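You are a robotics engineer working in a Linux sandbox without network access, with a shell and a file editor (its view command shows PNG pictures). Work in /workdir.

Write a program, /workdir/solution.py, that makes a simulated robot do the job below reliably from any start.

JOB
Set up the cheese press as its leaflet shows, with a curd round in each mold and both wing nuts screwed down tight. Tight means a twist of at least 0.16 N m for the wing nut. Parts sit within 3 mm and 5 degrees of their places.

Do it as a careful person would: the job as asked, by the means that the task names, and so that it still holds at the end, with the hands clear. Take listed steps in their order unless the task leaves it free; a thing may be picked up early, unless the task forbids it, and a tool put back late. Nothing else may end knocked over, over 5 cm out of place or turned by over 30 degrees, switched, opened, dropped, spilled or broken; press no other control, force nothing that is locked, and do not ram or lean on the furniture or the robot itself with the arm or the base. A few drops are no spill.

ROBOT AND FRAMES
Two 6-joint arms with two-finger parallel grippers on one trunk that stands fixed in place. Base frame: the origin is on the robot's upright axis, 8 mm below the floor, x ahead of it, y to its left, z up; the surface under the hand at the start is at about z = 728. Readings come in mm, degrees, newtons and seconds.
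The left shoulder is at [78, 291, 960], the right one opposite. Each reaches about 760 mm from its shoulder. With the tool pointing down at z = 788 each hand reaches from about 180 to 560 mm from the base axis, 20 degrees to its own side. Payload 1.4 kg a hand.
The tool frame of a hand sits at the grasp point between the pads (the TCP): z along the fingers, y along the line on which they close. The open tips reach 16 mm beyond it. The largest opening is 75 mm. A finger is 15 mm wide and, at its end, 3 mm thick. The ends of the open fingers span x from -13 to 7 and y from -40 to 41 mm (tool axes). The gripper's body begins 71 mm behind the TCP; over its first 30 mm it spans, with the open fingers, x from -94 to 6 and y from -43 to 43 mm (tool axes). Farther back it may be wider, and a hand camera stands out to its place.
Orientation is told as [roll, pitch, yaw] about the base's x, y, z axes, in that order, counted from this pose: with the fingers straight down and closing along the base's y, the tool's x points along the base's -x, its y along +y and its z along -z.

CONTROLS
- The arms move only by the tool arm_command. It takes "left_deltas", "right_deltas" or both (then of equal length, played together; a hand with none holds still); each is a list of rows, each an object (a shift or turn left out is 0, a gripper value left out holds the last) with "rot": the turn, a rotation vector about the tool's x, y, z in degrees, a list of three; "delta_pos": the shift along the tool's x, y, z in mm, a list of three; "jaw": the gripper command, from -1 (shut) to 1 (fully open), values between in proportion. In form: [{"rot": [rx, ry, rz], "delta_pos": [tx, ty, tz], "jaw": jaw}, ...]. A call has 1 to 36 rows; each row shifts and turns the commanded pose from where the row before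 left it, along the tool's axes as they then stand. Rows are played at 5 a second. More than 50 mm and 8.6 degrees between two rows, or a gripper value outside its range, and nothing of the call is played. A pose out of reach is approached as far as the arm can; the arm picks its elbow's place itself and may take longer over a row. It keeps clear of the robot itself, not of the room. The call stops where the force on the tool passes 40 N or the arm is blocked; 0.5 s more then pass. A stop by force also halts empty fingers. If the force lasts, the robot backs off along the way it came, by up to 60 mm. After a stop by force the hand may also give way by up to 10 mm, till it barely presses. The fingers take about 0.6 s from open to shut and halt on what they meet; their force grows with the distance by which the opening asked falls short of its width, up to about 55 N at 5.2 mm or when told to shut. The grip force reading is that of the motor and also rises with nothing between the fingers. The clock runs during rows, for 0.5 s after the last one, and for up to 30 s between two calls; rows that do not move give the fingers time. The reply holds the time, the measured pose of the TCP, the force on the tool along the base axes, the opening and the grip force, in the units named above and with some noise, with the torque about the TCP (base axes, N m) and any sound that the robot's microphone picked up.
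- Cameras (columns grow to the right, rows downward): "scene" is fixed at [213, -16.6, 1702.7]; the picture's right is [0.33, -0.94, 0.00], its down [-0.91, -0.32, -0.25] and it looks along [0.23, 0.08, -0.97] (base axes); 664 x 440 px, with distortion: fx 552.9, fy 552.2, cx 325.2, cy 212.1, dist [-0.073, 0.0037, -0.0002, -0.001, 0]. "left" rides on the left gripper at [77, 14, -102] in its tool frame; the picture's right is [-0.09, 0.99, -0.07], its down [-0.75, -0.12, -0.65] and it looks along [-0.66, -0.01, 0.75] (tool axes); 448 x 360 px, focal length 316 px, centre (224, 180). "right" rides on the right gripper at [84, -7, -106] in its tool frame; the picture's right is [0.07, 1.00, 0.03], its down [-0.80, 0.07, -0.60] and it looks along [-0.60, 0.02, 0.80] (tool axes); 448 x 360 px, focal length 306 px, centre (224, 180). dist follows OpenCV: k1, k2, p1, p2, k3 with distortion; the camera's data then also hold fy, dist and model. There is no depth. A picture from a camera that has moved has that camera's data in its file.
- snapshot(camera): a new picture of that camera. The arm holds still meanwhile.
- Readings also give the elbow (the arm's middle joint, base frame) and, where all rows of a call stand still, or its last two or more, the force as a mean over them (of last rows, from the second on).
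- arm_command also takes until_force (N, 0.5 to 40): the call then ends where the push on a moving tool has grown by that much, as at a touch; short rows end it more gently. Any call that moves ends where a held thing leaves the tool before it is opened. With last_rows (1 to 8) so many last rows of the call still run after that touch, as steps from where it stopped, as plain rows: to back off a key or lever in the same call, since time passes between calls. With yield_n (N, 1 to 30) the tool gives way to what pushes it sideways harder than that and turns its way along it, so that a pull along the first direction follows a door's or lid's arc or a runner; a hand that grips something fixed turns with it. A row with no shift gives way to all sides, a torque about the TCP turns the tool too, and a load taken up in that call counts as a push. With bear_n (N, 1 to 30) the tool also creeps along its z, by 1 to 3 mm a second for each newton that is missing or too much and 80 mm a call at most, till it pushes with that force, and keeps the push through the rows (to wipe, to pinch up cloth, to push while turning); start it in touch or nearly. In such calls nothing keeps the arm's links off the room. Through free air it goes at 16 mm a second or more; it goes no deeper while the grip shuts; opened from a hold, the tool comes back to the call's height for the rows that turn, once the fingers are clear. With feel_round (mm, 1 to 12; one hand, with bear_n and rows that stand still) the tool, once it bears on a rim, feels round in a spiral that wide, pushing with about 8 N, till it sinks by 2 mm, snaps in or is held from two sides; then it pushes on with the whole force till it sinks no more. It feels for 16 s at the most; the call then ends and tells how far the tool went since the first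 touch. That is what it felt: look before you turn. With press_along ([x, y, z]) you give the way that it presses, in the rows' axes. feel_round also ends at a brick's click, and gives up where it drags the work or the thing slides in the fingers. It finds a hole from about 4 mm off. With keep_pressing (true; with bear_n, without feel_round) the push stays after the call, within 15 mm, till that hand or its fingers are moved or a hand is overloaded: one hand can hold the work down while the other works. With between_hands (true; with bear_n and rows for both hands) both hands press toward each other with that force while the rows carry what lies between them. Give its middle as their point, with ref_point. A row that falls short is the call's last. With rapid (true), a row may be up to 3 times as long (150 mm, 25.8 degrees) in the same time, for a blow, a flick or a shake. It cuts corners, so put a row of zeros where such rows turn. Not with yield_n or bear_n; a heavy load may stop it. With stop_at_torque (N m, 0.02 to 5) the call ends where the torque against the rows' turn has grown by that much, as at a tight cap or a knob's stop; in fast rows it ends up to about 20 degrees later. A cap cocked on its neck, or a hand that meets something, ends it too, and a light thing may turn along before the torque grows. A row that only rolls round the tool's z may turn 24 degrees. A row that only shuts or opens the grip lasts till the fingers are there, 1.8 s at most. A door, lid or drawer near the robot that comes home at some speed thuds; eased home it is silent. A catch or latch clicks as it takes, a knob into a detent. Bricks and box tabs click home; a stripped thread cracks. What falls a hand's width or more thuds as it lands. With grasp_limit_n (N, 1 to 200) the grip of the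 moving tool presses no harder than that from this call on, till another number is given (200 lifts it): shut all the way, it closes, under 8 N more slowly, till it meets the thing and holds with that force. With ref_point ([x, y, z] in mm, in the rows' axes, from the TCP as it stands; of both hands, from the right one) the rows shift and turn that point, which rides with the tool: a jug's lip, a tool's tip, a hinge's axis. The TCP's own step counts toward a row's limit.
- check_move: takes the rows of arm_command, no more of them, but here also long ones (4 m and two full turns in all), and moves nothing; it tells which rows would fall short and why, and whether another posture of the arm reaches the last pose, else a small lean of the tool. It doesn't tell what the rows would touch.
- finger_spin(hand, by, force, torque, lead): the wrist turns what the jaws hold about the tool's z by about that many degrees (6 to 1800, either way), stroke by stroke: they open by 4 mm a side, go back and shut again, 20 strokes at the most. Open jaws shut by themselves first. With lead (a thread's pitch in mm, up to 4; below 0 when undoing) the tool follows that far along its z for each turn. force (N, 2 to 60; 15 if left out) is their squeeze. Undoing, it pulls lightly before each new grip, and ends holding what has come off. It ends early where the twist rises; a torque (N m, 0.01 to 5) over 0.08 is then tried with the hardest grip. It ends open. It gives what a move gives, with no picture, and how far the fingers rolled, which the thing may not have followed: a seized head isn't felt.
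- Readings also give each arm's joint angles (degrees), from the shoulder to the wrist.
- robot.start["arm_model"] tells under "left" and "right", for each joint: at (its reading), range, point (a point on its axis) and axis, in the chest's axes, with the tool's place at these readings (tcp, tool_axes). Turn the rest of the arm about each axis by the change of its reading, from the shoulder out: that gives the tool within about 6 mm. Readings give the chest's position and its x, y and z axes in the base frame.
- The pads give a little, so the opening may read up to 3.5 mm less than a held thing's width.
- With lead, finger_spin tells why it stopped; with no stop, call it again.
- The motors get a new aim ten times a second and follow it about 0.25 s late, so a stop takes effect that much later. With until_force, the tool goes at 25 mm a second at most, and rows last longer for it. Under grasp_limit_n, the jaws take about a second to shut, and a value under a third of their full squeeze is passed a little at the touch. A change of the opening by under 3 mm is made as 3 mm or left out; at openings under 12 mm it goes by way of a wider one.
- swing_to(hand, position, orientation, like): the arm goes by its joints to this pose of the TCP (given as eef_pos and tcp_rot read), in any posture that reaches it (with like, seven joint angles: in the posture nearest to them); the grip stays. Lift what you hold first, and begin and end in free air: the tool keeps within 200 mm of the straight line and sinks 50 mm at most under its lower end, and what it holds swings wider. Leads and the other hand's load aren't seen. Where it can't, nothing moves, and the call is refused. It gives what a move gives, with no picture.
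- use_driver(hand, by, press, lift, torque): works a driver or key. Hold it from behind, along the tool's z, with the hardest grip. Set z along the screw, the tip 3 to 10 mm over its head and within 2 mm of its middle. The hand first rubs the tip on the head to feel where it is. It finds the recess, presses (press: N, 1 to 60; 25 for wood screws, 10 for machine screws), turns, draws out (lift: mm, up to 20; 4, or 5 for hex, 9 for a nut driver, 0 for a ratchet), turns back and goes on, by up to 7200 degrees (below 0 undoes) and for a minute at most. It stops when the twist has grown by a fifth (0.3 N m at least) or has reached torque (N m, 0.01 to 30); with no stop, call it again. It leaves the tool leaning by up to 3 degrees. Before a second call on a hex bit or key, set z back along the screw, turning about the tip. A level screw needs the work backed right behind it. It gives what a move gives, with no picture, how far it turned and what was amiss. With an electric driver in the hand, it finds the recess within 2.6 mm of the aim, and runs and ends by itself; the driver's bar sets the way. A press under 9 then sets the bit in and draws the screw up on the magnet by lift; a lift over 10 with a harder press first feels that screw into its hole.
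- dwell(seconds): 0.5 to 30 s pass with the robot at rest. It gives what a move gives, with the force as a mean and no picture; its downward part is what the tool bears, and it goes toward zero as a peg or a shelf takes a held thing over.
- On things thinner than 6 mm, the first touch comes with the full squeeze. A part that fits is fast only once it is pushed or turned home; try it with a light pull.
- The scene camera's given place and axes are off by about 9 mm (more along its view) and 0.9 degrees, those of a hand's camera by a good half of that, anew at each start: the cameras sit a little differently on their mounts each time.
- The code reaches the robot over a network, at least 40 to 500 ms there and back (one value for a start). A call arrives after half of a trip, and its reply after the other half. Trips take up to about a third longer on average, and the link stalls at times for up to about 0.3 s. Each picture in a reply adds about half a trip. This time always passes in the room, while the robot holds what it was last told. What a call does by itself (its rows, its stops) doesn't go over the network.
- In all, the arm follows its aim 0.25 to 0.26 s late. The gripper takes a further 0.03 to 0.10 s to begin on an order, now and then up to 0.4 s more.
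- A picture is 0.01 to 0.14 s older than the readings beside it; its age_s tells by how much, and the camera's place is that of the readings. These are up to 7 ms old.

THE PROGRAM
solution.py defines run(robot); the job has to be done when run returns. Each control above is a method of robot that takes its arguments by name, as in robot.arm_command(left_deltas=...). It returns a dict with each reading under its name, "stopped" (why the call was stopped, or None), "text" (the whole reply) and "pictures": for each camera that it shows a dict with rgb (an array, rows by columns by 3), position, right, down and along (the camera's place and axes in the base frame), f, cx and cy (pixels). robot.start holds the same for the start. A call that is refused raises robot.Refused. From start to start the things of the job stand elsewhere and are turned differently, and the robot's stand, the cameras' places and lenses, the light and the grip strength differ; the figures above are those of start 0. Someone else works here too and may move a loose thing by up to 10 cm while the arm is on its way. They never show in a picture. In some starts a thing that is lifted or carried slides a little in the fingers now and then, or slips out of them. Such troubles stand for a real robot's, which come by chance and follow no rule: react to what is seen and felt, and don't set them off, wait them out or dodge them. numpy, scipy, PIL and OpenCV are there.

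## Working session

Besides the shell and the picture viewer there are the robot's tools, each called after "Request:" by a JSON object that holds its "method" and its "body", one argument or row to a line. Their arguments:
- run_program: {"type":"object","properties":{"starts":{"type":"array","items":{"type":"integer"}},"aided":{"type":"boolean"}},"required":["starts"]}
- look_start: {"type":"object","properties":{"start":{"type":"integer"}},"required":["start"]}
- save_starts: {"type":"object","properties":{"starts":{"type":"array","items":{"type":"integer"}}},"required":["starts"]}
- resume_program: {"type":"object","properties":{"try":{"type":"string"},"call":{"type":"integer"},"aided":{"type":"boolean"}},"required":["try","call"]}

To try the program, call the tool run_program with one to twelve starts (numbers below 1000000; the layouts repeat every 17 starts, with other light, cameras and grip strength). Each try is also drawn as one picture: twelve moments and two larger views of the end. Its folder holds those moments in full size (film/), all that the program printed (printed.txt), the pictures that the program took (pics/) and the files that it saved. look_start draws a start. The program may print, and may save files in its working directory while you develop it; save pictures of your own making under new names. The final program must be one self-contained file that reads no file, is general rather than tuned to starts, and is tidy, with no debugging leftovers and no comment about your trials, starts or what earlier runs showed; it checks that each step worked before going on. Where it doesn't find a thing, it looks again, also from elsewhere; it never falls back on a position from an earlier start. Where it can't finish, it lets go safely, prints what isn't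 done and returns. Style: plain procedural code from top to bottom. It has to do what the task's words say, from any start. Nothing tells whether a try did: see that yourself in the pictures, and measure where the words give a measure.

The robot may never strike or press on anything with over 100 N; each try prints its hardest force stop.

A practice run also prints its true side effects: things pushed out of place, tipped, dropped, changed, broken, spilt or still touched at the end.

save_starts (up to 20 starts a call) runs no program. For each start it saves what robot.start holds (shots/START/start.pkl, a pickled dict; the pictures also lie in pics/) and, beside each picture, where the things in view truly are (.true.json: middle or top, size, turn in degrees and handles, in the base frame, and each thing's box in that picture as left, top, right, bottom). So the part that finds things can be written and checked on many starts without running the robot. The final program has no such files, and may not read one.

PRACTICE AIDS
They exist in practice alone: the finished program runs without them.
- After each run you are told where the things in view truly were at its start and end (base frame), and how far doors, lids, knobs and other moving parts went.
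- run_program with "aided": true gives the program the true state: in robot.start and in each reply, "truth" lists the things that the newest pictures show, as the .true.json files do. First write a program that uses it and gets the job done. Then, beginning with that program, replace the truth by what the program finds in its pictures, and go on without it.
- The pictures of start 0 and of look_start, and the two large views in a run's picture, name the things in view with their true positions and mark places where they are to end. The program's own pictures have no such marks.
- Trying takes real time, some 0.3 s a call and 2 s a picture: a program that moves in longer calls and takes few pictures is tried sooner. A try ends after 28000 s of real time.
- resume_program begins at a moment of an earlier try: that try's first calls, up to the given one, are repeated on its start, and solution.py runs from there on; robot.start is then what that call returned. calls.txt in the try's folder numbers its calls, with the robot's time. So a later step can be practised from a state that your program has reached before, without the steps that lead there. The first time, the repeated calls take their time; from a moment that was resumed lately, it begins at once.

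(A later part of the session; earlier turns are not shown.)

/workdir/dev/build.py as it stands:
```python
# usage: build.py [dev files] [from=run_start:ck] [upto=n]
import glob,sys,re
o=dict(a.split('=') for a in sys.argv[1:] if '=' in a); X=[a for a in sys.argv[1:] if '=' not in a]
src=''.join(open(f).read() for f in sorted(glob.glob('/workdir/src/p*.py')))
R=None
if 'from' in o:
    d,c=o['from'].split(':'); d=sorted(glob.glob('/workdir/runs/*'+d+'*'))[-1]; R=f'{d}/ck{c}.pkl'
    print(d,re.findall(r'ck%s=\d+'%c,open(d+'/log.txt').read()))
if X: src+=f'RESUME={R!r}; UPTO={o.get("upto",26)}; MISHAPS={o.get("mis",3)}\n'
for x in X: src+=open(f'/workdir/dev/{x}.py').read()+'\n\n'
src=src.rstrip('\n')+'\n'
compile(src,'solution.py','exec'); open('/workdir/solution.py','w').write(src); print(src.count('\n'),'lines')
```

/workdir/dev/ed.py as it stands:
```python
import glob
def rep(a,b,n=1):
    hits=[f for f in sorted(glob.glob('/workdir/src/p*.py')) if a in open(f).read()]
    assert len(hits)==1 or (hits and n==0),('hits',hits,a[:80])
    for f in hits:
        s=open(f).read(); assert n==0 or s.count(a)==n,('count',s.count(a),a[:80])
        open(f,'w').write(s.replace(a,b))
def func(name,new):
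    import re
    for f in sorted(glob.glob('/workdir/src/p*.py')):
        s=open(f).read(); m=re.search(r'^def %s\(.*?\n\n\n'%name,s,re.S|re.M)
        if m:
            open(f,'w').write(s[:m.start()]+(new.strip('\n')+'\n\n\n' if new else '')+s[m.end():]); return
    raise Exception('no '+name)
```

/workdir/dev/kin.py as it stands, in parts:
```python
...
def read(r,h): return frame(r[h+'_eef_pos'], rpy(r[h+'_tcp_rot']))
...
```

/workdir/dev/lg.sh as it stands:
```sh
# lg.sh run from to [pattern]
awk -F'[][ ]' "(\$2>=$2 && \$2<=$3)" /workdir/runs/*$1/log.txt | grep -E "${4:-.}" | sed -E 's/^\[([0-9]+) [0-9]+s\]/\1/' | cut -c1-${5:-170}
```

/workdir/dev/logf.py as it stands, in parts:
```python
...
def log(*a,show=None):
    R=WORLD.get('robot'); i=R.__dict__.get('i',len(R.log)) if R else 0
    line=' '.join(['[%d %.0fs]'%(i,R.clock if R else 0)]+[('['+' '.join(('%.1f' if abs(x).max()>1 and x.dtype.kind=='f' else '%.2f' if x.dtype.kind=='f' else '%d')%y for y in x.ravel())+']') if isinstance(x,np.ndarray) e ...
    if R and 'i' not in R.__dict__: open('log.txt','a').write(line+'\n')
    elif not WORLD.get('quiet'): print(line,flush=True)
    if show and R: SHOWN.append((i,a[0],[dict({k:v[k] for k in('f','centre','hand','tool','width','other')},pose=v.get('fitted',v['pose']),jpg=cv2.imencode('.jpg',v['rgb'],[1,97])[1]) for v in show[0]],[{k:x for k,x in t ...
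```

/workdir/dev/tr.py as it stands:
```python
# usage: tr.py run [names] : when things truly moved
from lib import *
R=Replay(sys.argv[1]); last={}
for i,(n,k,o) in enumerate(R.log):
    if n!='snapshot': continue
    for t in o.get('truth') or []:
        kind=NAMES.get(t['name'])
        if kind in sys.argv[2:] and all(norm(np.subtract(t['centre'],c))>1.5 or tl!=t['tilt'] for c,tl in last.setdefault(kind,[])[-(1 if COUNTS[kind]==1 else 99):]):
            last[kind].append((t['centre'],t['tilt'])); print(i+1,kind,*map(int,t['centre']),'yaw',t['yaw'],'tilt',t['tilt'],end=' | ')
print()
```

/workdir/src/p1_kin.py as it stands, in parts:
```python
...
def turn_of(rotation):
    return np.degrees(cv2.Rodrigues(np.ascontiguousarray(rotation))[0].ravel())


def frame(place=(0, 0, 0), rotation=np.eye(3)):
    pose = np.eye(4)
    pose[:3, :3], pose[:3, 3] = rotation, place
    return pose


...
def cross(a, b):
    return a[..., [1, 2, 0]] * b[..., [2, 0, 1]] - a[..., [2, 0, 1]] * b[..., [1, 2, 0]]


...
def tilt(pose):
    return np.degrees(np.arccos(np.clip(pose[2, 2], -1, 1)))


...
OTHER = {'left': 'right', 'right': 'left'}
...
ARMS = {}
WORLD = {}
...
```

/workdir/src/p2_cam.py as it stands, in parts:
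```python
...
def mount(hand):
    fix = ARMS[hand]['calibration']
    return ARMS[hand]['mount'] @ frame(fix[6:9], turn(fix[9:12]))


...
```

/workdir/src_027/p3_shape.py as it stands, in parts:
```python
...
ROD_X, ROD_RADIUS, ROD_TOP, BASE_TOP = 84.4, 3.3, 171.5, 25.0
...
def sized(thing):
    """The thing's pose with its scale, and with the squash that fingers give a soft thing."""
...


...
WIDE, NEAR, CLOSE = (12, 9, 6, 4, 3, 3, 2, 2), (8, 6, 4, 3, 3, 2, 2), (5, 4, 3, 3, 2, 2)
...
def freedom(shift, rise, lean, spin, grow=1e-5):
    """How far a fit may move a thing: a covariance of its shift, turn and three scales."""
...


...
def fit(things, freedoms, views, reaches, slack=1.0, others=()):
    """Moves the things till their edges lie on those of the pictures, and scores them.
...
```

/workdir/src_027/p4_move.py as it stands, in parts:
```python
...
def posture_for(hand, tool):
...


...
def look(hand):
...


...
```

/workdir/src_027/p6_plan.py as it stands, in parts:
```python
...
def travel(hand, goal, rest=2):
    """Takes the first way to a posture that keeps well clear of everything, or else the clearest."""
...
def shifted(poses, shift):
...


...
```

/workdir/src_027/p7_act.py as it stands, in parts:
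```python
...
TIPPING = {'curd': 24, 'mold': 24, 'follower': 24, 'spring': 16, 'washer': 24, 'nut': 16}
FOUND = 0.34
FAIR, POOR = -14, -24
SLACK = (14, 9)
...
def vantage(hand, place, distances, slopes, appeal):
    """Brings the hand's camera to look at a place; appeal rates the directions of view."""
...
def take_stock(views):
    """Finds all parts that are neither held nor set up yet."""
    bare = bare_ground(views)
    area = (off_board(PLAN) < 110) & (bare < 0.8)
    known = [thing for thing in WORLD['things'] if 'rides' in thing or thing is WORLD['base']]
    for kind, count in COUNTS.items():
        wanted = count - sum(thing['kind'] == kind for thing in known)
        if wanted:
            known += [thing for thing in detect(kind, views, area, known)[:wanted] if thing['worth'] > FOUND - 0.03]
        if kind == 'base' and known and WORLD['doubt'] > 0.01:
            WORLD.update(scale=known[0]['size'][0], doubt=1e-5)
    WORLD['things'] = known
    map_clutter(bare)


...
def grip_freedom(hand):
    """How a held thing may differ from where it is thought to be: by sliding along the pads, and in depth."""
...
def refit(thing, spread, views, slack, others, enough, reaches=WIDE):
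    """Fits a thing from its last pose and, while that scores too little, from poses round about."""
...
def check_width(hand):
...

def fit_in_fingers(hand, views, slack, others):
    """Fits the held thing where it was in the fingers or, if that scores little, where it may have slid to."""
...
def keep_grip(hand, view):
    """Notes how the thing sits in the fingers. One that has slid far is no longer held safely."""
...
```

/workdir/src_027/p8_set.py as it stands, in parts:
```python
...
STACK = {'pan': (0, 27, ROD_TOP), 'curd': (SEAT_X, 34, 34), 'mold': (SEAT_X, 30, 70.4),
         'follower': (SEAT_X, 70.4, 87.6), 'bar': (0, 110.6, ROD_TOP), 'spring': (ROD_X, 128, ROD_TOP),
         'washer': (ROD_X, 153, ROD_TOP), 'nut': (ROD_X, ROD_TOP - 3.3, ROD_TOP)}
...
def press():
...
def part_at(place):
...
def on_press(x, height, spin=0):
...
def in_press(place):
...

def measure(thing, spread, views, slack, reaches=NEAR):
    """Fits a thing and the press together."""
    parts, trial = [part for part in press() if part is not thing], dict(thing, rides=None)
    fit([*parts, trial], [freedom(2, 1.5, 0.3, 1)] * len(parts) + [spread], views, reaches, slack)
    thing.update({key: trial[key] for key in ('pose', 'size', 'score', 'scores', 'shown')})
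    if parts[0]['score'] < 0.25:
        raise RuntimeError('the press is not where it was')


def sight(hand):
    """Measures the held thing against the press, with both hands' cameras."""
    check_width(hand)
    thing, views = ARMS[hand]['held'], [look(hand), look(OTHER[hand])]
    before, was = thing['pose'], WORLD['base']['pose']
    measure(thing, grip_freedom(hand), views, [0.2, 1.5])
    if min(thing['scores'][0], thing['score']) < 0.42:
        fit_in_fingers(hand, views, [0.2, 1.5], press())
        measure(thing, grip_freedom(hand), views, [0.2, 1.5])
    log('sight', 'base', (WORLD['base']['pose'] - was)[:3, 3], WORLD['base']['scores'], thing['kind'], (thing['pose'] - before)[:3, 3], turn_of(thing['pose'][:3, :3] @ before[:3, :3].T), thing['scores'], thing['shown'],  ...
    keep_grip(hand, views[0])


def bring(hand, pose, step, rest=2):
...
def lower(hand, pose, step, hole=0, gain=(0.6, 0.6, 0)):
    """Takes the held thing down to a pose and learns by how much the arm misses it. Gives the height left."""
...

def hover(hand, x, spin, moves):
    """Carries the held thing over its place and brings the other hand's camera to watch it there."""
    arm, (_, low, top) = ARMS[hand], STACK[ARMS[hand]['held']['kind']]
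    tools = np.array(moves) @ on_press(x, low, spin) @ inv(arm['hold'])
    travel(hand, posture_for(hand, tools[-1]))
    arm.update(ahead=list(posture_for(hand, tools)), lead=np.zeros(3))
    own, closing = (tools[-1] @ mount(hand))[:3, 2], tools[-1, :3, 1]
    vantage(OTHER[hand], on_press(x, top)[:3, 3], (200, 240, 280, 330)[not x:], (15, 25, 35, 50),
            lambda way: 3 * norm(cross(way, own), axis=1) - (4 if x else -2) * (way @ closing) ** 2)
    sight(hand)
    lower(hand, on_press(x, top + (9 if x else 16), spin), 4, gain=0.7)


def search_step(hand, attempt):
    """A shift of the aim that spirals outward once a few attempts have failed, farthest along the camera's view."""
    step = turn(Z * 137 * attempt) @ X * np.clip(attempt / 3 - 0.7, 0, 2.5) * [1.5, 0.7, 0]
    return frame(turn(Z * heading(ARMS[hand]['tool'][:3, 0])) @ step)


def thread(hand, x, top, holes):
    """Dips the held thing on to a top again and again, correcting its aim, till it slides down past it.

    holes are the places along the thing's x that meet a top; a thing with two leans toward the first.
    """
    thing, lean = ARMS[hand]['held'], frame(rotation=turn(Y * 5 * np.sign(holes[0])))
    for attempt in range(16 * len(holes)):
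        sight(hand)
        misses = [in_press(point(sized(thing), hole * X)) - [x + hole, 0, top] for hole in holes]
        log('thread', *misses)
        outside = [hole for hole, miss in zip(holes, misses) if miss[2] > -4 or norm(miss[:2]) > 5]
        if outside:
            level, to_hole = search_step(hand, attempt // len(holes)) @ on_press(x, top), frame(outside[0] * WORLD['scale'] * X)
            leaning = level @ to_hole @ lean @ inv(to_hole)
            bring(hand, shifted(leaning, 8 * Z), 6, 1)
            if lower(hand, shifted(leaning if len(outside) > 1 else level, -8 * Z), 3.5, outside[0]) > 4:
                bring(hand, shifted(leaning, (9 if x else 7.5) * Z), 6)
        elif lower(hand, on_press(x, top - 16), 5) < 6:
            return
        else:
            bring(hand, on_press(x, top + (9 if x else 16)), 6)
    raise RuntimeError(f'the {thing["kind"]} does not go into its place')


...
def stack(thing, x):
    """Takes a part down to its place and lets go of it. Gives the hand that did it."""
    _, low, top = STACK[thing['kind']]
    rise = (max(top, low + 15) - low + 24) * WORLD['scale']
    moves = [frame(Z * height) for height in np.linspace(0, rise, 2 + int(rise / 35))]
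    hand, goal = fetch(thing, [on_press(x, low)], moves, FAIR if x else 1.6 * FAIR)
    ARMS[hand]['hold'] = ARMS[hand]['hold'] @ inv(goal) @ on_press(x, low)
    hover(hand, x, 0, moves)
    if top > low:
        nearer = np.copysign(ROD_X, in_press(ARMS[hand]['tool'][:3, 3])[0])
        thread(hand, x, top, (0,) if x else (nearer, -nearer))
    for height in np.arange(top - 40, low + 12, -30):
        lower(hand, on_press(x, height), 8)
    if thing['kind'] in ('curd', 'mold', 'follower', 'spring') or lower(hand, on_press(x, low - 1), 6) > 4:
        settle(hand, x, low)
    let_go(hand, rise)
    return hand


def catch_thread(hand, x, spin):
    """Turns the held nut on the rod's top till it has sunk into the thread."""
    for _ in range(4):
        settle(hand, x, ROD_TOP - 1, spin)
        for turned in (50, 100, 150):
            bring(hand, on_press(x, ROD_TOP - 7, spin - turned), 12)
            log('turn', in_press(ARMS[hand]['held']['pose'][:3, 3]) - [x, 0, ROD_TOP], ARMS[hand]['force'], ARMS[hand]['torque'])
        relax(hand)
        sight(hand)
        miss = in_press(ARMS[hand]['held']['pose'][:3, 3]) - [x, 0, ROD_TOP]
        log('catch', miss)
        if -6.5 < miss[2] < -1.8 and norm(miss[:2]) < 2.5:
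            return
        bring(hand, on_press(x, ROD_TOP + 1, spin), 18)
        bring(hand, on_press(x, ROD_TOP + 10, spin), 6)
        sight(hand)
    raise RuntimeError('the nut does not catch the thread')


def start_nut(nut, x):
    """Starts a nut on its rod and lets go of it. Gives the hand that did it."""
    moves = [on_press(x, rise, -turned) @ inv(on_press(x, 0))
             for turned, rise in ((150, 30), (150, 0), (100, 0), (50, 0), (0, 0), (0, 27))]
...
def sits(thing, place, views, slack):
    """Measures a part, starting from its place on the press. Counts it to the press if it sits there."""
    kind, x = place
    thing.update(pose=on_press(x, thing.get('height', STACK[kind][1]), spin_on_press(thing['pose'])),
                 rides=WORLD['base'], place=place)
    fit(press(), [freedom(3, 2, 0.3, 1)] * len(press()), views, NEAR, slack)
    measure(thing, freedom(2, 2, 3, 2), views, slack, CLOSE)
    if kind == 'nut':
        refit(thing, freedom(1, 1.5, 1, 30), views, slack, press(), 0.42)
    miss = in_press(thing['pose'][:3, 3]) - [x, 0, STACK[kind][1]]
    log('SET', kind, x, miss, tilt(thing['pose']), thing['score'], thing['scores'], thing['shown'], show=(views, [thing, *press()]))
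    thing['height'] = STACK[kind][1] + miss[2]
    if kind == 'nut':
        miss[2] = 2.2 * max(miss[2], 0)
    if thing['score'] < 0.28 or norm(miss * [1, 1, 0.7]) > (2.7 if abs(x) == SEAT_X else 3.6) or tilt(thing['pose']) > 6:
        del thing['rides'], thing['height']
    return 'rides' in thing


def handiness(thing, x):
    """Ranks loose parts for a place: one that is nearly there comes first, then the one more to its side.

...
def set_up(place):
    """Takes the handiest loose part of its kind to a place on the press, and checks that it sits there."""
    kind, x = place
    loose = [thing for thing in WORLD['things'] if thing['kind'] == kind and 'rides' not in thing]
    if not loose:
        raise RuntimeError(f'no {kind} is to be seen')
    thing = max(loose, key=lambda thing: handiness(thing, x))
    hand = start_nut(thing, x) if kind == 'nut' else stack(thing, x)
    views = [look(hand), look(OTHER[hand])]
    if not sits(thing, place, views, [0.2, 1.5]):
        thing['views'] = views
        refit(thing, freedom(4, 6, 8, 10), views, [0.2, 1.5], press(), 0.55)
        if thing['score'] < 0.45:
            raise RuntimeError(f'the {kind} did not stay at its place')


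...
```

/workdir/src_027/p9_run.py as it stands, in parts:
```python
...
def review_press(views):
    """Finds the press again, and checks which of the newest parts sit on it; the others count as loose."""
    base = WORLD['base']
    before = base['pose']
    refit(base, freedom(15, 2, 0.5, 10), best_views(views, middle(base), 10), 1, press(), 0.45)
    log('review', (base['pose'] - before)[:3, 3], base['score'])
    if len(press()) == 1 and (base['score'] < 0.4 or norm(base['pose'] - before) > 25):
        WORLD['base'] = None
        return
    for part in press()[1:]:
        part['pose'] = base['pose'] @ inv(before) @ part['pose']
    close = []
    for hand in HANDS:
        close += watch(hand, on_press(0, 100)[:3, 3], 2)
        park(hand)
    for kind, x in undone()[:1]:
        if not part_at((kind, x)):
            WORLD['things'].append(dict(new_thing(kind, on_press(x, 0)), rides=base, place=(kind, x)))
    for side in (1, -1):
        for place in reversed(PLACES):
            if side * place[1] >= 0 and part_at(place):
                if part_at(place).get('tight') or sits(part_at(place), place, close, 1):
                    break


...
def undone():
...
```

```bash
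cd /workdir/dev && python - <<'E'
from ed import *
func('measure','''
def measure(thing, spread, views, slack, reaches=NEAR):
    """Fits a thing and the press together."""
    parts, trial = [part for part in press() if part is not thing], dict(thing, rides=None)
    fit([*parts, trial], [freedom(2, 1.5, 0.3, 1)] * len(parts) + [spread], views, reaches, slack)
    thing.update({key: trial[key] for key in ('pose', 'size', 'score', 'scores', 'shown')})
    if sum((part['scores'] - 0.22) @ part['shown'] for part in parts) < 0:
        raise RuntimeError('the press is not where it was')
''')
rep('''def sight(hand):
    """Measures the held thing against the press, with both hands' cameras."""
    check_width(hand)
    thing, views = ARMS[hand]['held'], [look(hand), look(OTHER[hand])]
    before, was = thing['pose'], WORLD['base']['pose']
    measure(thing, grip_freedom(hand), views, [0.2, 1.5])
    if min(thing['scores'][0], thing['score']) < 0.42:
        fit_in_fingers(hand, views, [0.2, 1.5], press())
        measure(thing, grip_freedom(hand), views, [0.2, 1.5])
''','''def sight(hand, *earlier):
    """Measures the held thing with both hands' cameras. Gives its pose in the press's frame."""
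    check_width(hand)
    thing, views = ARMS[hand]['held'], [look(hand), look(OTHER[hand]), *earlier]
    slack = [0.2, 1.5, 1.5][:len(views)]
    before, was = thing['pose'], WORLD['base']['pose']
    measure(thing, grip_freedom(hand), views, slack)
    if min(thing['scores'][0], thing['score']) < 0.42:
        fit_in_fingers(hand, views, slack, press())
        measure(thing, grip_freedom(hand), views, slack)
''')
rep('''show=(views, [thing, *press()]))
    keep_grip(hand, views[0])
''','''show=(views, [thing, *press()]))
    keep_grip(hand, views[0])
    return inv(sized(WORLD['base'])) @ thing['pose']
''')
func('hover','''
def hover(hand, x, spin, moves):
    """Carries the held thing over its place and brings the other hand's camera to watch it there.

    A long thing hides the press from its own hand's camera, so it is also seen lengthwise once. The
    move by which that view corrects the aim is given back.
    """
    arm, (_, low, top) = ARMS[hand], STACK[ARMS[hand]['held']['kind']]
    tools = np.array(moves) @ on_press(x, low, spin) @ inv(arm['hold'])
    travel(hand, posture_for(hand, tools[-1]), rest=3)
    arm.update(ahead=list(posture_for(hand, tools)), lead=np.zeros(3))
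    own, closing, place = (tools[-1] @ mount(hand))[:3, 2], tools[-1, :3, 1], on_press(x, top)[:3, 3]
    if not x:
        vantage(OTHER[hand], place, (280, 330, 380), (15, 25, 35, 50), lambda way: -10 * (way @ closing) ** 2 + 2 * way[:, 2])
        lengthwise = look(OTHER[hand])
    vantage(OTHER[hand], place, (200, 240, 280, 330)[not x:], (15, 25, 35, 50),
            lambda way: 3 * norm(cross(way, own), axis=1) - (4 if x else -2) * (way @ closing) ** 2)
    seeming = sight(hand)
    true = seeming if x else sight(hand, lengthwise)
    log('bias', (seeming - true)[:3, 3], turn_of((seeming @ inv(true))[:3, :3]))
    aim = sized(WORLD['base']) @ seeming @ inv(sized(WORLD['base']) @ true)
    lower(hand, aim @ on_press(x, top + (9 if x else 16), spin), 4, gain=0.7)
    return aim
''')
rep("def thread(hand, x, top, holes):","def thread(hand, x, top, holes, aim):")
rep("level, to_hole = search_step(hand, attempt // len(holes)) @ on_press(x, top), frame(outside[0] * WORLD['scale'] * X)",
    "level = search_step(hand, attempt // len(holes)) @ aim @ on_press(x, top)\n            to_hole = frame(outside[0] * WORLD['scale'] * X)")
rep("norm(miss[:2]) > 5]","norm(miss[:2]) > 7]")
rep("elif lower(hand, on_press(x, top - 16), 5) < 6:","elif lower(hand, aim @ on_press(x, top - 16), 5) < 6:")
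func('settle','''
def settle(hand, x, height):
    """Sets the held thing down again and again till it stands on the middle of its place."""
    for attempt in range(12):
        if attempt:
            bring(hand, on_press(x, height + (4 if ARMS[hand]['held']['kind'] == 'follower' else 10)), 6, 1)
        lower(hand, on_press(x, height - 1), 3.5)
        miss = sight(hand)[:3, 3] - [x, 0, height]
        log('settle', miss)
        if norm(miss * [1, 1, 0.3]) < 1.1 + attempt / 8:
            return
''')
rep('''    hover(hand, x, 0, moves)
''','''    aim = hover(hand, x, 0, moves)
''')
rep("(0,) if x else (nearer, -nearer))","(0,) if x else (nearer, -nearer), aim)")
func('catch_thread','''
def catch_thread(hand, x, spin):
    """Dips the held nut on to the rod and turns it where it sinks deeper than usual, till it holds against a light pull."""
    heights = [0]
    for attempt in range(24):
        aim = search_step(hand, attempt // 2)
        lower(hand, aim @ on_press(x, ROD_TOP - 3, spin), 3.5)
        miss = sight(hand)[:3, 3] - [x, 0, ROD_TOP]
        log('settle', miss)
        if miss[2] < np.median(heights) + 0.2 and norm(miss[:2]) < 3.5:
            for turned in (50, 100, 150):
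                bring(hand, aim @ on_press(x, ROD_TOP - 7, spin - turned), 12)
            bring(hand, aim @ on_press(x, ROD_TOP + 5, spin - 150), 4)
            pulled = sight(hand)[:3, 3] - [x, 0, ROD_TOP]
            log('catch', pulled, ARMS[hand]['force'])
            if -7 < pulled[2] < -0.7 and norm(pulled[:2]) < 5:
                return
            bring(hand, on_press(x, ROD_TOP + 11, spin - 150), 6, 0)
        heights.append(miss[2])
        bring(hand, on_press(x, ROD_TOP + 9, spin), 14, 1)
    raise RuntimeError('the nut does not catch the thread')
''')
rep('''    """Measures a part, starting from its place on the press. Counts it to the press if it sits there."""''',
'''    """Measures a part, starting from its place on the press. Counts it to the press if it sits there.

    Otherwise it is loose, and if it doesn't show near its place either, it is forgotten.
    """''')
rep('''        del thing['rides'], thing['height']
''','''        del thing['rides'], thing['height']
        thing['views'] = views
        refit(thing, freedom(4, 6, 8, 10), views, slack, press(), 0.55)
        log('loose', in_press(thing['pose'][:3, 3]), tilt(thing['pose']), thing['score'])
        WORLD['things'] = [other for other in WORLD['things'] if other is not thing or thing['score'] > SEEN]
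''')
rep('''    views = [look(hand), look(OTHER[hand])]
    if not sits(thing, place, views, [0.2, 1.5]):
        thing['views'] = views
        refit(thing, freedom(4, 6, 8, 10), views, [0.2, 1.5], press(), 0.55)
        if thing['score'] < 0.45:
            raise RuntimeError(f'the {kind} did not stay at its place')
''','''    if not sits(thing, place, [look(hand), look(OTHER[hand])], [0.2, 1.5]) and thing['score'] <= SEEN:
        raise RuntimeError(f'the {kind} did not stay at its place')
''')
rep("FOUND = 0.34\n","FOUND, SEEN = 0.34, 0.38\n")
rep('''    known = [thing for thing in WORLD['things'] if 'rides' in thing or thing is WORLD['base']]
''','''    known = WORLD['things'] if WORLD['base'] else []
''')
rep('''"""Finds all parts that are neither held nor set up yet."""''','''"""Finds all parts that aren't known to be on the press."""''')
rep('''    for kind, x in undone()[:1]:
        if not part_at''','''    WORLD['things'] = press()
    for kind, x in undone()[:1]:
        if not part_at''')
rep('''            if side * place[1] >= 0 and part_at(place):
                if part_at(place).get('tight') or sits(part_at(place), place, close, 1):
                    break
''','''            part = part_at(place)
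            if side * place[1] >= 0 and part:
                if part.get('tight') or sits(part, place, close, 1) or (place[0] == 'mold' and part['score'] > SEEN):
                    break
''')
E
grep -h "SET" ../runs/02[5-7]*/log.txt | awk '{k=$4; for(i=1;i<=NF;i++) if($i ~ /\]$/ && i>5){s=$(i+2); break}; n=gsub(/\[/,"["); print k, s}' | sort | awk '{a[$1]=a[$1]" "substr($2,3,2)} END{for(k in a) print k,a[k]}'
```

```text
pan  14 31 32 32 33 51 51 53 53 54 54 55 58 60 60 69 72
washer  36 36 38 39 39 41 42 46 49 50 52
nut  06 17 36 38 38 39 47 50 53
curd  14 14 15 15 19 20 49 50 51 51 51 51 52 53 53 54 59 59 60 60 61 61 66 67
mold  14 44 48 49 49 50 51 56 56 57 58 58 59 59 59 59 62 63 63 64 64 65 66
follower  08 11 11 15 38 39 39 40 47 48 51 51 52 54 55 56 58 60 63
spring  07 08 08 10 44 51 51 54 58 60
bar  60 60 61 61 61 61 61 62 62 62 64 71
```

```bash
cd /workdir/dev && python - <<'E'
from ed import *
rep("FOUND, SEEN = 0.34, 0.38\n","FOUND = 0.34\n")
rep("SEEN","FOUND",0)
E
cat dry.py | head -60; cat alldry.sh
```

```text
# dry run of the planning with a perfect arm: dry.py dN | run:ck
from lib import *
import warnings,traceback; warnings.simplefilter('ignore')
import lib
G=lib.__dict__; ROWS=[0]; EXPECT={}
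class Rb:
    class Refused(Exception): pass
def _send(hand,commands,**o):
    a=ARMS[hand]; ROWS[0]+=len(commands)+4; assert np.isfinite(commands).all(),'nan'
    for r in rows_through(hand,commands): assert norm(r['delta_pos'])<50 and norm(r['rot'])<8.6,r
    a['command']=a['angles']=commands[-1]; a['friction']=np.zeros(6); a['sag']=np.zeros(6); a['load']=0
    a['width']=a['opening'] or EXPECT.get(hand,40*WORLD['scale'])
    a['posture']=true_angles(hand,a['angles'],a['way']); a['tool']=tool_at(hand,a['posture'])
    if a['held']: a['held']['pose']=a['tool']@a['hold']
    n=[t for t in WORLD['things'] if 'twists' in t and not t.get('tight')]
    a['torque']=Z*(.1+(max(0,NUT_SEAT-n[0]['height'])*3.5 if n else 0))
def _look(hand):
    a=ARMS[hand]; p=a['tool']@mount(hand); return dict(pose=p,fitted=p,hand=hand)
def _fit(things,fr,views,*a,**k):
    for t in things:
        t.update(score=.9,scores=np.ones(len(views)),shown=np.ones(len(views),int))
        if t['kind']=='nut' and WORLD['base'] and abs(in_press(t['pose'][:3,3])[2]-ROD_TOP+7)<1 and 'height' not in t: t['pose']=shifted(t['pose'],3*Z)
    for v in views: v['fitted']=v['pose']
_close=close_on
def _close_on(h,t,w): EXPECT[h]=w; r=_close(h,t,w); ARMS[h]['load']=0; return r
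_sd=screw_down
def _screw(n,x): EXPECT.clear(); _sd(n,x)
def _log(*a,show=None):
    if a[0]=='take' and (VERB or a[1]=='nut' or a[-1] or float(a[6])<-14): print('  ',*a[1:],flush=True)
    if a[0] in('spots',) or VERB and a[0] in('goal','direct'): print('  ',*a)
_tv=travel
def _travel(h,g,rest=2): WORLD['lastgoal']=g; _tv(h,g,rest)
G.update(travel=_travel,send=_send,look=_look,fit=_fit,close_on=_close_on,screw_down=_screw,log=_log,coloured_right=lambda *a:1)
VERB='v' in sys.argv
for n in [a for a in sys.argv[1:] if a!='v']:
    WORLD.clear(); WORLD['level']=np.eye(4)
    if ':' in n: ck(*n.split(':'))
    else: restore(None,f'/workdir/dev/cache/p{n}.pkl')
    WORLD['robot']=Rb; print(n); t0=time.time(); ROWS[0]=0
    for h in HANDS: ARMS[h]['opening']=75; _send(h,ARMS[h]['angles'][None]) if 0 else ARMS[h].update(command=ARMS[h]['angles'])
    try:
        for _ in range(20):
            if undone(): next_step()
            if _==0: cv2.imwrite(f'/tmp/top{n}.png',topview(n)[...,::-1])
        clear_hands()
    except RuntimeError as e: print('   FAIL',undone()[0],e,[f.name for f in traceback.extract_tb(e.__traceback__)][2:])
    if undone(): pickle.dump((ARMS,{k:x for k,x in WORLD.items() if k!='robot'}),open(f'cache/pf{n}.pkl','wb'))
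    print('   cpu %.0f s, motion %.0f s, undone %d'%(time.time()-t0,ROWS[0]/5,len(undone())),flush=True)
(python dry.py 102 103 104 105 106 107 108 109 > /tmp/a.txt 2>&1 &  python dry.py 110 111 112 113 114 115 116 117 118 > /tmp/b.txt 2>&1; wait); cat /tmp/a.txt /tmp/b.txt | cut -c1-150 | sed -E 's/([0-9])\.[0-9]+/\1/g; s/ +/ /g; s/\[ ?-?0[^]]*\]//; s/tipped 0//' | awk '/^1[0-9][0-9]$/{printf "\n"} {printf "%s |",$0}'
```

```bash
cd /workdir/dev && python - <<'E'
s=open('dry.py').read()
s=s.replace("-ROD_TOP+7)<1 and 'height' not in t: t['pose']=shifted(t['pose'],3*Z)","-ROD_TOP-5)<1 and 'height' not in t: t['pose']=shifted(t['pose'],-7.5*Z)")
open('dry.py','w').write(s)
E
python dry.py 102 027_start122:0 2>&1 | cut -c1-150; python build.py logf ck x5 rec mis=5 upto=30
```

```text
102
   spots pan left -2 [468. 192.] tipped 0
   nut [234.62 135.97 747.38] tilt 90 right 51 -4.7 [ 0.03  0.07 -1.  ] 
   spots nut left -2 [300. 216.] tipped 0
   nut [300.   216.   748.86] tilt 0 left 10 -3.4 [ 0.  0. -1.] 
   nut [ 275.29 -245.18  749.37] tilt 1 right 10 -4.1 [ 0.01  0.01 -1.  ] 
   cpu 27 s, motion 1365 s, undone 0
027_start122:0
   spots pan left -2 [420. 276.] tipped 0
   spring [183.85 -23.98 724.31] tilt 92 left 978 -29.4 [-0.71 -0.04 -0.71] AWKWARD
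   spots spring left -5 [335.77 216.02] tipped 8
   follower [ 186.88 -111.24  742.24] tilt 15 right 13 -14.2 [-0.07 -0.07 -0.99] 
   washer [172.28 234.99 720.43] tilt 12 left 427 -25.2 [-0.45  0.17 -0.87] AWKWARD
   nut [ 304.38 -179.16  736.41] tilt 90 right 52 -5.1 [ 0.   -0.02 -1.  ] 
   spots nut left -2 [360. 228.] tipped 0
   nut [360.   228.   737.53] tilt 0 left 10 -3.2 [ 0.  0. -1.] 
   nut [546.06 285.12 724.8 ] tilt 91 left 73 -5.5 [ 0.01 -0.05 -1.  ] 
   spots nut right -2 [ 408. -192.] tipped 0
   nut [ 408.   -192.    737.53] tilt 0 right 10 -3.7 [ 0.  0. -1.] 
   cpu 43 s, motion 1429 s, undone 0
2304 lines
```

Request:
{"method": "run_program", "body": {
  "starts": [120,122,125,128],
  "aided": true
}}

```text
start 120: the program ran to its end; ended at 2134 s after 1146 calls; force stops 0; side effects: none; picture: runs/029_start120/film.png
truly, at the start (base frame, mm): press base middle [633.0, 58.0, 814.0], turned 93.0 degrees; drip pan middle [421.0, 93.0, 737.0], turned 119.0 degrees; pressure bar middle [313.0, 103.0, 722.0], turned 82.0 degrees; curd round middle [489.0, 289.0, 745.0], turned 19.0 degrees; cheese mold middle [659.0, 312.0, 756.0], turned -86.0 degrees; wooden follower middle [443.0, 237.0, 747.0], turned 173.0 degrees; blue spring middle [540.0, 211.0, 739.0], turned -131.0 degrees; thick washer middle [355.0, 293.0, 731.0], turned -126.0 degrees; curd round middle [476.0, -37.0, 745.0], turned 34.0 degrees; cheese mold middle [700.0, -142.0, 750.0], turned 134.0 degrees; wooden follower middle [595.0, -184.0, 747.0], turned 151.0 degrees; blue spring middle [380.0, -75.0, 739.0], turned -93.0 degrees; thick washer middle [393.0, -144.0, 731.0], turned 29.0 degrees; wing nut middle [587.0, 229.0, 735.0], turned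 -176.0 degrees; wing nut middle [433.0, -166.0, 737.0], turned 98.0 degrees; pepper shaker middle [386.0, -456.0, 743.0], turned 179.0 degrees
truly, at the end (base frame, mm): press base middle [399.0, 0.0, 814.0], turned 87.0 degrees; drip pan middle [399.0, 1.0, 765.0], turned 87.0 degrees; pressure bar middle [400.0, 0.0, 849.0], turned 87.0 degrees; cheese mold middle [401.0, 34.0, 787.0], turned -44.0 degrees; wooden follower middle [400.0, 34.0, 820.0], turned 97.0 degrees; blue spring middle [395.0, -85.0, 871.0], turned -160.0 degrees; thick washer middle [404.0, 87.0, 888.0], turned -145.0 degrees; cheese mold middle [398.0, -34.0, 787.0], turned -112.0 degrees; wooden follower middle [398.0, -36.0, 820.0], turned -153.0 degrees; blue spring middle [403.0, 85.0, 871.0], turned -155.0 degrees; thick washer middle [396.0, -86.0, 888.0], turned -173.0 degrees; wing nut middle [396.0, -86.0, 903.0], turned 146.0 degrees; wing nut middle [403.0, 87.0, 903.0], turned -116.0 degrees; pepper shaker middle [386.0, -456.0, 743.0], turned 179.0 degrees; napkin middle [436.0, -304.0, 733.0], its own corners [[512.0, -229.0, 719.0], [353.0, -249.0, 718.0], [364.0, -342.0, 718.0], [517.0, -365.0, 719.0]], 23% lying open; folded red t-shirt middle [426.0, 481.0, 745.0], turned -86.0 degrees
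truly, parts that move: door lever turns from 0 (shut) to 40 (open) degrees: -0 at the start, -0 to -0 on the way, -0 at the end
undone 0 []
real 2986 s, robot 2769 s

start 122: the program ran to its end; ended at 1692 s after 790 calls; force stops 0; side effects: none; picture: runs/029_start122/film.png
truly, at the start (base frame, mm): press base middle [504.0, 45.0, 818.0], turned -68.0 degrees; drip pan middle [330.0, 30.0, 744.0], turned 92.0 degrees; pressure bar middle [256.0, 52.0, 742.0], turned 93.0 degrees; curd round middle [277.0, 253.0, 752.0], turned 2.0 degrees; cheese mold middle [554.0, 217.0, 756.0], turned -12.0 degrees; wooden follower middle [300.0, -128.0, 754.0], turned 52.0 degrees; blue spring middle [181.0, -24.0, 730.0], turned -83.0 degrees; thick washer middle [171.0, 233.0, 727.0], turned -32.0 degrees; curd round middle [399.0, 189.0, 752.0], turned 73.0 degrees; cheese mold middle [524.0, -192.0, 762.0], turned -99.0 degrees; wooden follower middle [184.0, -112.0, 747.0], turned 87.0 degrees; blue spring middle [262.0, -102.0, 746.0], turned -92.0 degrees; thick washer middle [267.0, -171.0, 738.0], turned -131.0 degrees; wing nut middle [543.0, 284.0, 730.0], turned -102.0 degrees; wing nut middle [302.0, -180.0, 742.0], turned 94.0 degrees; napkin middle [294.0, -336.0, 743.0], its own corners [[360.0, -265.0, 727.0], [203.0, -277.0, 738.0], [253.0, -408.0, 727.0], [383.0, -416.0, 730.0]], 26% lying open
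truly, at the end (base frame, mm): press base middle [346.0, 16.0, 818.0], turned -90.0 degrees; drip pan middle [345.0, 16.0, 771.0], turned 91.0 degrees; pressure bar middle [256.0, 52.0, 742.0], turned 93.0 degrees; curd round middle [345.0, 49.0, 786.0], turned -26.0 degrees; cheese mold middle [345.0, 49.0, 792.0], turned 35.0 degrees; wooden follower middle [300.0, -128.0, 754.0], turned 52.0 degrees; blue spring middle [422.0, -202.0, 746.0], turned -71.0 degrees; thick washer middle [171.0, 233.0, 727.0], turned -32.0 degrees; curd round middle [346.0, -19.0, 786.0], turned 123.0 degrees; cheese mold middle [345.0, -18.0, 792.0], turned 20.0 degrees; wooden follower middle [184.0, -112.0, 747.0], turned 86.0 degrees; blue spring middle [262.0, -102.0, 746.0], turned -92.0 degrees; thick washer middle [267.0, -171.0, 738.0], turned -131.0 degrees; wing nut middle [543.0, 284.0, 730.0], turned -102.0 degrees; wing nut middle [302.0, -177.0, 741.0], turned 94.0 degrees; folded red t-shirt middle [283.0, 447.0, 753.0], turned -86.0 degrees
command right hand out of reach, approached as far as the arm can: row 3 (row 3: the arm would meet the robot's body; short by 10.0 mm and 0.0 degrees) | right joints allow a turn about the tool's z of: [40.0, 0.0]
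   [421 801s] arm_command right hand out of reach, approached as far as the arm can: row 2 (row 2: the arm would meet the robot's body; short by 8.0 mm and 0.0 degrees) | right joints allow a turn about the tool's z of: [30.0, 0.0]
   [433 834s] arm_command right hand out of reach, approached as far as the arm can: row 8 (row 8: the arm would meet the robot's body; short by 13.0 mm and 3.0 degrees) | right joints allow a turn about the tool's z of: [120.0, -40.0]
   [436 837s] arm_command right hand out of reach, approached as far as the arm can: row 1 (row 1: the arm would meet the robot's body; short by 9.0 mm and 3.0 degrees) | right joints allow a turn about the tool's z of: [120.0, -40.0]
   [439 840s] arm_command right hand out of reach, approached as far as the arm can: row 3 (row 3: the arm would meet the robot's body; short by 6.0 mm and 2.0 degrees) | right joints allow a turn about the tool's z of: [90.0, 0.0]
   [451 873s] arm_command right hand out of reach, approached as far as the arm can: row 8 (row 8: the arm would meet the robot's body; short by 3.0 mm and 1.0 degrees) | right joints allow a turn about the tool's z of: [110.0, -40.0]
   [454 876s] arm_command right hand out of reach, approached as far as the arm can: row 2 (row 2: the arm would meet the robot's body; short by 3.0 mm and 1.0 degrees) | right joints allow a turn about the tool's z of: [110.0, -20.0]
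   [457 879s] arm_command right hand out of reach, approached as far as the arm can: row 2 (row 2: the arm would meet the robot's body; short by 4.0 mm and 1.0 degrees) | right joints allow a turn about the tool's z of: [90.0, 0.0]
   [469 913s] arm_command right hand out of reach, approached as far as the arm can: row 17 (row 17: the arm would meet the robot's body; short by 7.0 mm and 5.0 degrees) | right joints allow a turn about the tool's z of: [10.0, -70.0]
Mishap: the right arm was stopped: out of reach.
at step 7 ('follower', 33.8)
Mishap: a follower is not where it was.
at step 8 ('follower', 33.8)
Mishap: a follower is not where it was.
at step 9 ('follower', 33.8)
Mishap: a follower is not where it was.
at step 10 ('follower', 33.8)
Mishap: a follower is not where it was.
at step 11 ('follower', 33.8)
undone 9 [('follower', 33.8)]
real 1699 s, robot 1397 s

start 125: the program ran to its end; ended at 1914 s after 1110 calls; force stops 0; side effects: none; picture: runs/029_start125/film.png
truly, at the start (base frame, mm): press base middle [570.0, -97.0, 819.0], turned -176.0 degrees; drip pan middle [364.0, -27.0, 744.0], turned 79.0 degrees; pressure bar middle [242.0, -35.0, 742.0], turned -85.0 degrees; curd round middle [620.0, 33.0, 743.0], turned -90.0 degrees; cheese mold middle [511.0, 101.0, 762.0], turned 1.0 degrees; wooden follower middle [221.0, 142.0, 747.0], turned -85.0 degrees; blue spring middle [410.0, 87.0, 746.0], turned 112.0 degrees; thick washer middle [368.0, 191.0, 737.0], turned -75.0 degrees; curd round middle [211.0, -182.0, 745.0], turned 84.0 degrees; cheese mold middle [515.0, -237.0, 762.0], turned 138.0 degrees; wooden follower middle [378.0, -229.0, 754.0], turned 109.0 degrees; blue spring middle [307.0, -166.0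, 746.0], turned 0.0 degrees; thick washer middle [316.0, -231.0, 737.0], turned 56.0 degrees; wing nut middle [445.0, 20.0, 741.0], turned -94.0 degrees; wing nut middle [305.0, -284.0, 743.0], turned -107.0 degrees; blue work board middle [404.0, -38.0, 727.0], turned -93.0 degrees
truly, at the end (base frame, mm): press base middle [329.0, -12.0, 821.0], turned 100.0 degrees; drip pan middle [329.0, -13.0, 771.0], turned 100.0 degrees; pressure bar middle [329.0, -12.0, 856.0], turned -80.0 degrees; cheese mold middle [322.0, 22.0, 794.0], turned 72.0 degrees; wooden follower middle [322.0, 22.0, 826.0], turned -147.0 degrees; blue spring middle [314.0, 72.0, 878.0], turned 102.0 degrees; thick washer middle [313.0, 72.0, 895.0], turned -155.0 degrees; cheese mold middle [335.0, -46.0, 794.0], turned 153.0 degrees; wooden follower middle [336.0, -45.0, 826.0], turned 132.0 degrees; blue spring middle [345.0, -96.0, 878.0], turned 12.0 degrees; thick washer middle [344.0, -98.0, 895.0], turned 18.0 degrees; wing nut middle [314.0, 73.0, 910.0], turned 39.0 degrees; wing nut middle [345.0, -98.0, 910.0], turned 106.0 degrees; napkin middle [294.0, -416.0, 739.0], its own corners [[391.0, -343.0, 746.0], [214.0, -350.0, 725.0], [240.0, -466.0, 725.0], [382.0, -461.0, 740.0]], 26% lying open; folded red t-shirt middle [353.0, 374.0, 751.0], turned -90.0 degrees; bread basket middle [297.0, -416.0, 737.0], turned -93.0 degrees
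   [309 521s] arm_command right hand out of reach, approached as far as the arm can: row 18 (row 18: the arm would meet the robot's body; short by 12.0 mm and 1.0 degrees) | right joints allow a turn about the tool's z of: [100.0, -30.0]
   [312 523s] arm_command right hand out of reach, approached as far as the arm can: row 2 (row 2: the arm would meet the robot's body; short by 4.0 mm and 1.0 degrees) | right joints allow a turn about the tool's z of: [100.0, -30.0]
   [316 527s] arm_command right hand out of reach, approached as far as the arm can: row 1 (row 1: the arm would meet the robot's body; short by 20.0 mm and 1.0 degrees) | right joints allow a turn about the tool's z of: [0.0, 0.0]
Mishap: no free way for the right arm.
at step 7 ('follower', 33.8)
undone 0 []
real 2924 s, robot 2698 s

start 128: the program ran to its end; ended at 1919 s after 1142 calls; force stops 0; side effects: none; picture: runs/029_start128/film.png
truly, at the start (base frame, mm): press base middle [648.0, -155.0, 812.0], turned 9.0 degrees; drip pan middle [453.0, -111.0, 735.0], turned 86.0 degrees; pressure bar middle [361.0, -85.0, 733.0], turned 74.0 degrees; curd round middle [560.0, -325.0, 743.0], turned -79.0 degrees; cheese mold middle [614.0, 108.0, 754.0], turned -143.0 degrees; wooden follower middle [321.0, 148.0, 740.0], turned -86.0 degrees; blue spring middle [503.0, 101.0, 737.0], turned -110.0 degrees; thick washer middle [402.0, 79.0, 729.0], turned 26.0 degrees; curd round middle [405.0, 146.0, 743.0], turned 33.0 degrees; cheese mold middle [649.0, -337.0, 754.0], turned 101.0 degrees; wooden follower middle [420.0, -236.0, 745.0], turned -38.0 degrees; blue spring middle [338.0, -256.0, 737.0], turned 98.0 degrees; thick washer middle [375.0, -295.0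, 729.0], turned 71.0 degrees; wing nut middle [675.0, 16.0, 733.0], turned -76.0 degrees; wing nut middle [371.0, -327.0, 733.0], turned 3.0 degrees; folded red t-shirt middle [458.0, 297.0, 744.0], turned -92.0 degrees
truly, at the end (base frame, mm): press base middle [384.0, -11.0, 813.0], turned 88.0 degrees; drip pan middle [383.0, -10.0, 763.0], turned 88.0 degrees; pressure bar middle [385.0, -12.0, 848.0], turned 88.0 degrees; cheese mold middle [384.0, 23.0, 786.0], turned -86.0 degrees; wooden follower middle [386.0, 24.0, 818.0], turned -86.0 degrees; blue spring middle [386.0, 75.0, 870.0], turned -52.0 degrees; thick washer middle [386.0, 76.0, 887.0], turned -141.0 degrees; cheese mold middle [383.0, -46.0, 786.0], turned 44.0 degrees; wooden follower middle [383.0, -46.0, 818.0], turned 1.0 degrees; blue spring middle [382.0, -96.0, 870.0], turned 50.0 degrees; thick washer middle [381.0, -97.0, 887.0], turned 175.0 degrees; wing nut middle [738.0, 48.0, 720.0], turned 91.0 degrees; wing nut middle [386.0, 76.0, 902.0], turned 63.0 degrees; door lever middle [20.0, 523.0, 1013.0], turned to -0.0 degrees (shut 0.0, open 40.0); napkin middle [384.0, -485.0, 731.0], its own corners [[470.0, -423.0, 747.0], [304.0, -417.0, 717.0], [316.0, -548.0, 717.0], [468.0, -557.0, 717.0]], 26% lying open; bread basket middle [384.0, -485.0, 730.0], turned -94.0 degrees
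truly, parts that move: door lever turns from 0 (shut) to 40 (open) degrees: -0 at the start, -0 to -0 on the way, -0 at the end
Mishap: no hand gets at a nut.
at step 16 ('nut', -84.4)
Mishap: no hand gets at a nut.
at step 17 ('nut', -84.4)
Mishap: no hand gets at a nut.
at step 18 ('nut', -84.4)
Mishap: no hand gets at a nut.
at step 19 ('nut', -84.4)
Mishap: no hand gets at a nut.
at step 20 ('nut', -84.4)
undone 1 [('nut', -84.4)]
real 2515 s, robot 2244 s
```

```bash
cd /workdir/dev; bash lg.sh 029_start128 700 1200 'STEP|MISHAP|take|still|found|closed|grip|at ' 190 | head -40; python tr.py 029_start128 nut | cut -c1-900
```

```text
852 STEP 16 ('nut', -84.4)
852 take nut [663.6 10.7 726.3] tilt 91 right 470 -15.7 [0.69 0.36 -0.62] AWKWARD
855 still nut [1.5 0.4 1.0] [0.50 0.46 0.41 0.42 0.40 0.47 0.39] 88 1.004
857 still nut [-1.6 0.4 0.7] [0.46 0.41 0.44 0.41 0.47 0.40 0.39] 92 1.008
860 at [-1.4 -1.4 0.2]
861 closed nut 0.00 40.97
871 found (array([727.88,  44.11, 713.65]), '88 0.36') (array([792.9 ,  26.72, 713.99]), '81 0.30')
871 take nut [727.9 44.1 713.7] tilt 88 left 0 -inf [-0.23 0.66 0.72] AWKWARD
871 MISHAP no hand gets at a nut
934 STEP 17 ('nut', -84.4)
934 take nut [726.6 45.0 712.5] tilt 96 left 0 -inf [-0.30 0.53 0.80] AWKWARD
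934 MISHAP no hand gets at a nut
1000 STEP 18 ('nut', -84.4)
1000 take nut [724.3 44.9 713.6] tilt 86 left 0 -inf [-0.53 0.45 0.72] AWKWARD
1000 MISHAP no hand gets at a nut
1066 STEP 19 ('nut', -84.4)
1066 take nut [720.8 38.1 715.1] tilt 84 left 0 -inf [0.47 0.59 0.66] AWKWARD
1066 MISHAP no hand gets at a nut
1134 STEP 20 ('nut', -84.4)
1134 take nut [726.0 41.2 712.9] tilt 92 left 0 -inf [-0.28 0.60 0.75] AWKWARD
1134 MISHAP no hand gets at a nut
4 nut 675 16 733 yaw -76.0 tilt 90 | 4 nut 371 -327 733 yaw 3.0 tilt 90 | 65 nut 674 18 733 yaw -76.0 tilt 90 | 65 nut 374 -327 733 yaw 3.0 tilt 90 | 637 nut 374 -325 778 yaw 9.0 tilt 90 | 640 nut 300 -47 1001 yaw 132.0 tilt 72 | 642 nut 300 -47 1001 yaw 132.0 tilt 71 | 652 nut 301 -49 1003 yaw 132.0 tilt 72 | 656 nut 541 127 773 yaw -16.0 tilt 2 | 664 nut 540 126 735 yaw -16.0 tilt 0 | 674 nut 540 124 782 yaw -16.0 tilt 3 | 677 nut 380 76 933 yaw -45.0 tilt 3 | 681 nut 380 74 909 yaw -45.0 tilt 0 | 705 nut 381 75 908 yaw 125.0 tilt 0 | 750 nut 382 75 906 yaw 128.0 tilt 0 | 762 nut 384 75 905 yaw -55.0 tilt 0 | 823 nut 384 76 903 yaw -55.0 tilt 0 | 855 nut 386 76 902 yaw 63.0 tilt 0 | 865 nut 738 48 720 yaw 91.0 tilt 123 | 
```

```bash
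cd /workdir/dev && bash lg.sh 029_start122 405 640 'STEP|MISHAP|take|still|found|closed|grip|at ' 190 | head -40; echo; bash lg.sh 029_start125 300 420 'STEP|MISHAP|take|still|found|closed|grip|at ' 190 | head -20
```

```text
405 at [1.3 2.6 -21.4]
415 found (array([ 185.41, -109.74,  737.76]), '14 0.44') (array([ 145.28, -210.31,  734.17]), '121 0.23')
415 take follower [185.4 -109.7 737.8] tilt 14 right 13 -14.2 [-0.08 -0.06 -0.99] 
422 at [2.2 -1.2 -18.5]
432 found (array([ 188.54, -112.32,  738.24]), '5 0.36') (array([ 132.22, -189.28,  732.96]), '114 0.25')
432 take follower [188.5 -112.3 738.2] tilt 5 right 14 -6.9 [-0.30 -0.31 -0.90] 
435 still follower [-3.0 -0.6 2.2] [0.58 0.30 0.62 0.60 0.62] 95 1.007
438 still follower [-0.1 0.7 1.5] [0.56 0.58 0.61 0.59 0.64 0.62] 94 1.007
440 at [5.8 -9.6 -25.1]
450 found (array([ 187.87, -111.74,  737.4 ]), '5 0.37') (array([ 132.53, -190.98,  732.75]), '114 0.25')
450 take follower [187.9 -111.7 737.4] tilt 5 right 14 -12.4 [-0.29 -0.36 -0.89] 
453 still follower [-2.5 -1.7 3.2] [0.56 0.59 0.56 0.59 0.63] 93 1.006
456 still follower [-0.1 0.2 1.1] [0.56 0.59 0.55 0.59 0.65 0.60] 62 1.004
458 at [0.8 -4.0 -21.3]
468 found (array([ 187.34, -112.67,  738.48]), '7 0.36') (array([ 132.8 , -185.98,  732.44]), '111 0.23')
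468 take follower [187.3 -112.7 738.5] tilt 7 right 15 -13.3 [-0.36 0.50 -0.79] 
470 MISHAP the right arm was stopped: out of reach
536 STEP 8 ('follower', 33.8)
536 take follower [346.8 49.5 827.1] tilt 1 left 11 -3.2 [-0.01 -0.01 -1.00] 
538 still follower [0.25 0.16 0.02] [0.41 0.42 0.39 0.45 0.29] 77 1.008
546 found (array([280.83, -28.32, 743.98]), '112 0.10')
546 MISHAP a follower is not where it was
609 STEP 9 ('follower', 33.8)
609 take follower [347.3 49.2 827.7] tilt 1 left 11 -3.4 [-0.00 -0.02 -1.00] 
611 still follower [-1.9 -0.4 0.3] [0.39 0.42 0.37 0.52 0.31] 78 1.004
613 still follower [0.3 -0.1 1.4] [0.40 0.42 0.37 0.50 0.39 0.38] 76 1.012
614 at [0.90 -0.68 0.36]
615 closed follower 0.00 21.61
625 found (array([413.61, -54.51, 743.79]), '113 0.10')
625 MISHAP a follower is not where it was

307 STEP 7 ('follower', 33.8)
307 take follower [226.6 142.0 740.5] tilt 10 right 11 -4.2 [0.16 -0.04 -0.99] 
311 still follower [-1.8 2.6 1.8] [0.70 0.58 0.58 0.71 0.54 0.65 0.38] 90 1.000
314 still follower [-0.6 -0.5 3.5] [0.55 0.52 0.66 0.51 0.58 0.52 0.53] 88 1.018
317 at [-1.1 -9.7 -19.5]
327 found (array([226.65, 142.17, 747.59]), '18 0.43') (array([161.2 , 224.2 , 736.82]), '114 0.14')
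327 take follower [226.6 142.2 747.6] tilt 18 left 14 -7.1 [-0.18 -0.13 -0.97] 
330 still follower [-0.99 0.61 0.38] [0.63 0.66 0.73 0.67 0.70] 54 1.000
332 still follower [-0.16 -0.43 -0.11] [0.62 0.66 0.73 0.67 0.71 0.70] 47 0.998
333 at [0.8 1.3 0.4]
334 closed follower 22.30 22.41
337 grip follower [-0.52 -0.42 0.53] [0.48 0.31 0.69] [0.71] [46]
339 MISHAP no free way for the right arm
343 grip follower [-0.27 0.69 -0.04] [-0.60 -0.86 -0.75] [0.69] [47]
346 grip follower [-0.59 0.25 -0.81] [-0.08 -0.58 0.02] [0.69] [46]
415 STEP 8 ('follower', 33.8)
415 take follower [301.9 203.2 752.8] tilt 1 left 11 -3.3 [0.00 0.02 -1.00] 
417 still follower [1.5 0.1 1.1] [0.69 0.69 0.73 0.70 0.75 0.69 0.68] 89 1.002
419 still follower [-0.65 0.34 -0.08] [0.70 0.71 0.68 0.73 0.60 0.74 0.74] 88 1.000
420 at [0.49 -0.62 -0.52]
```

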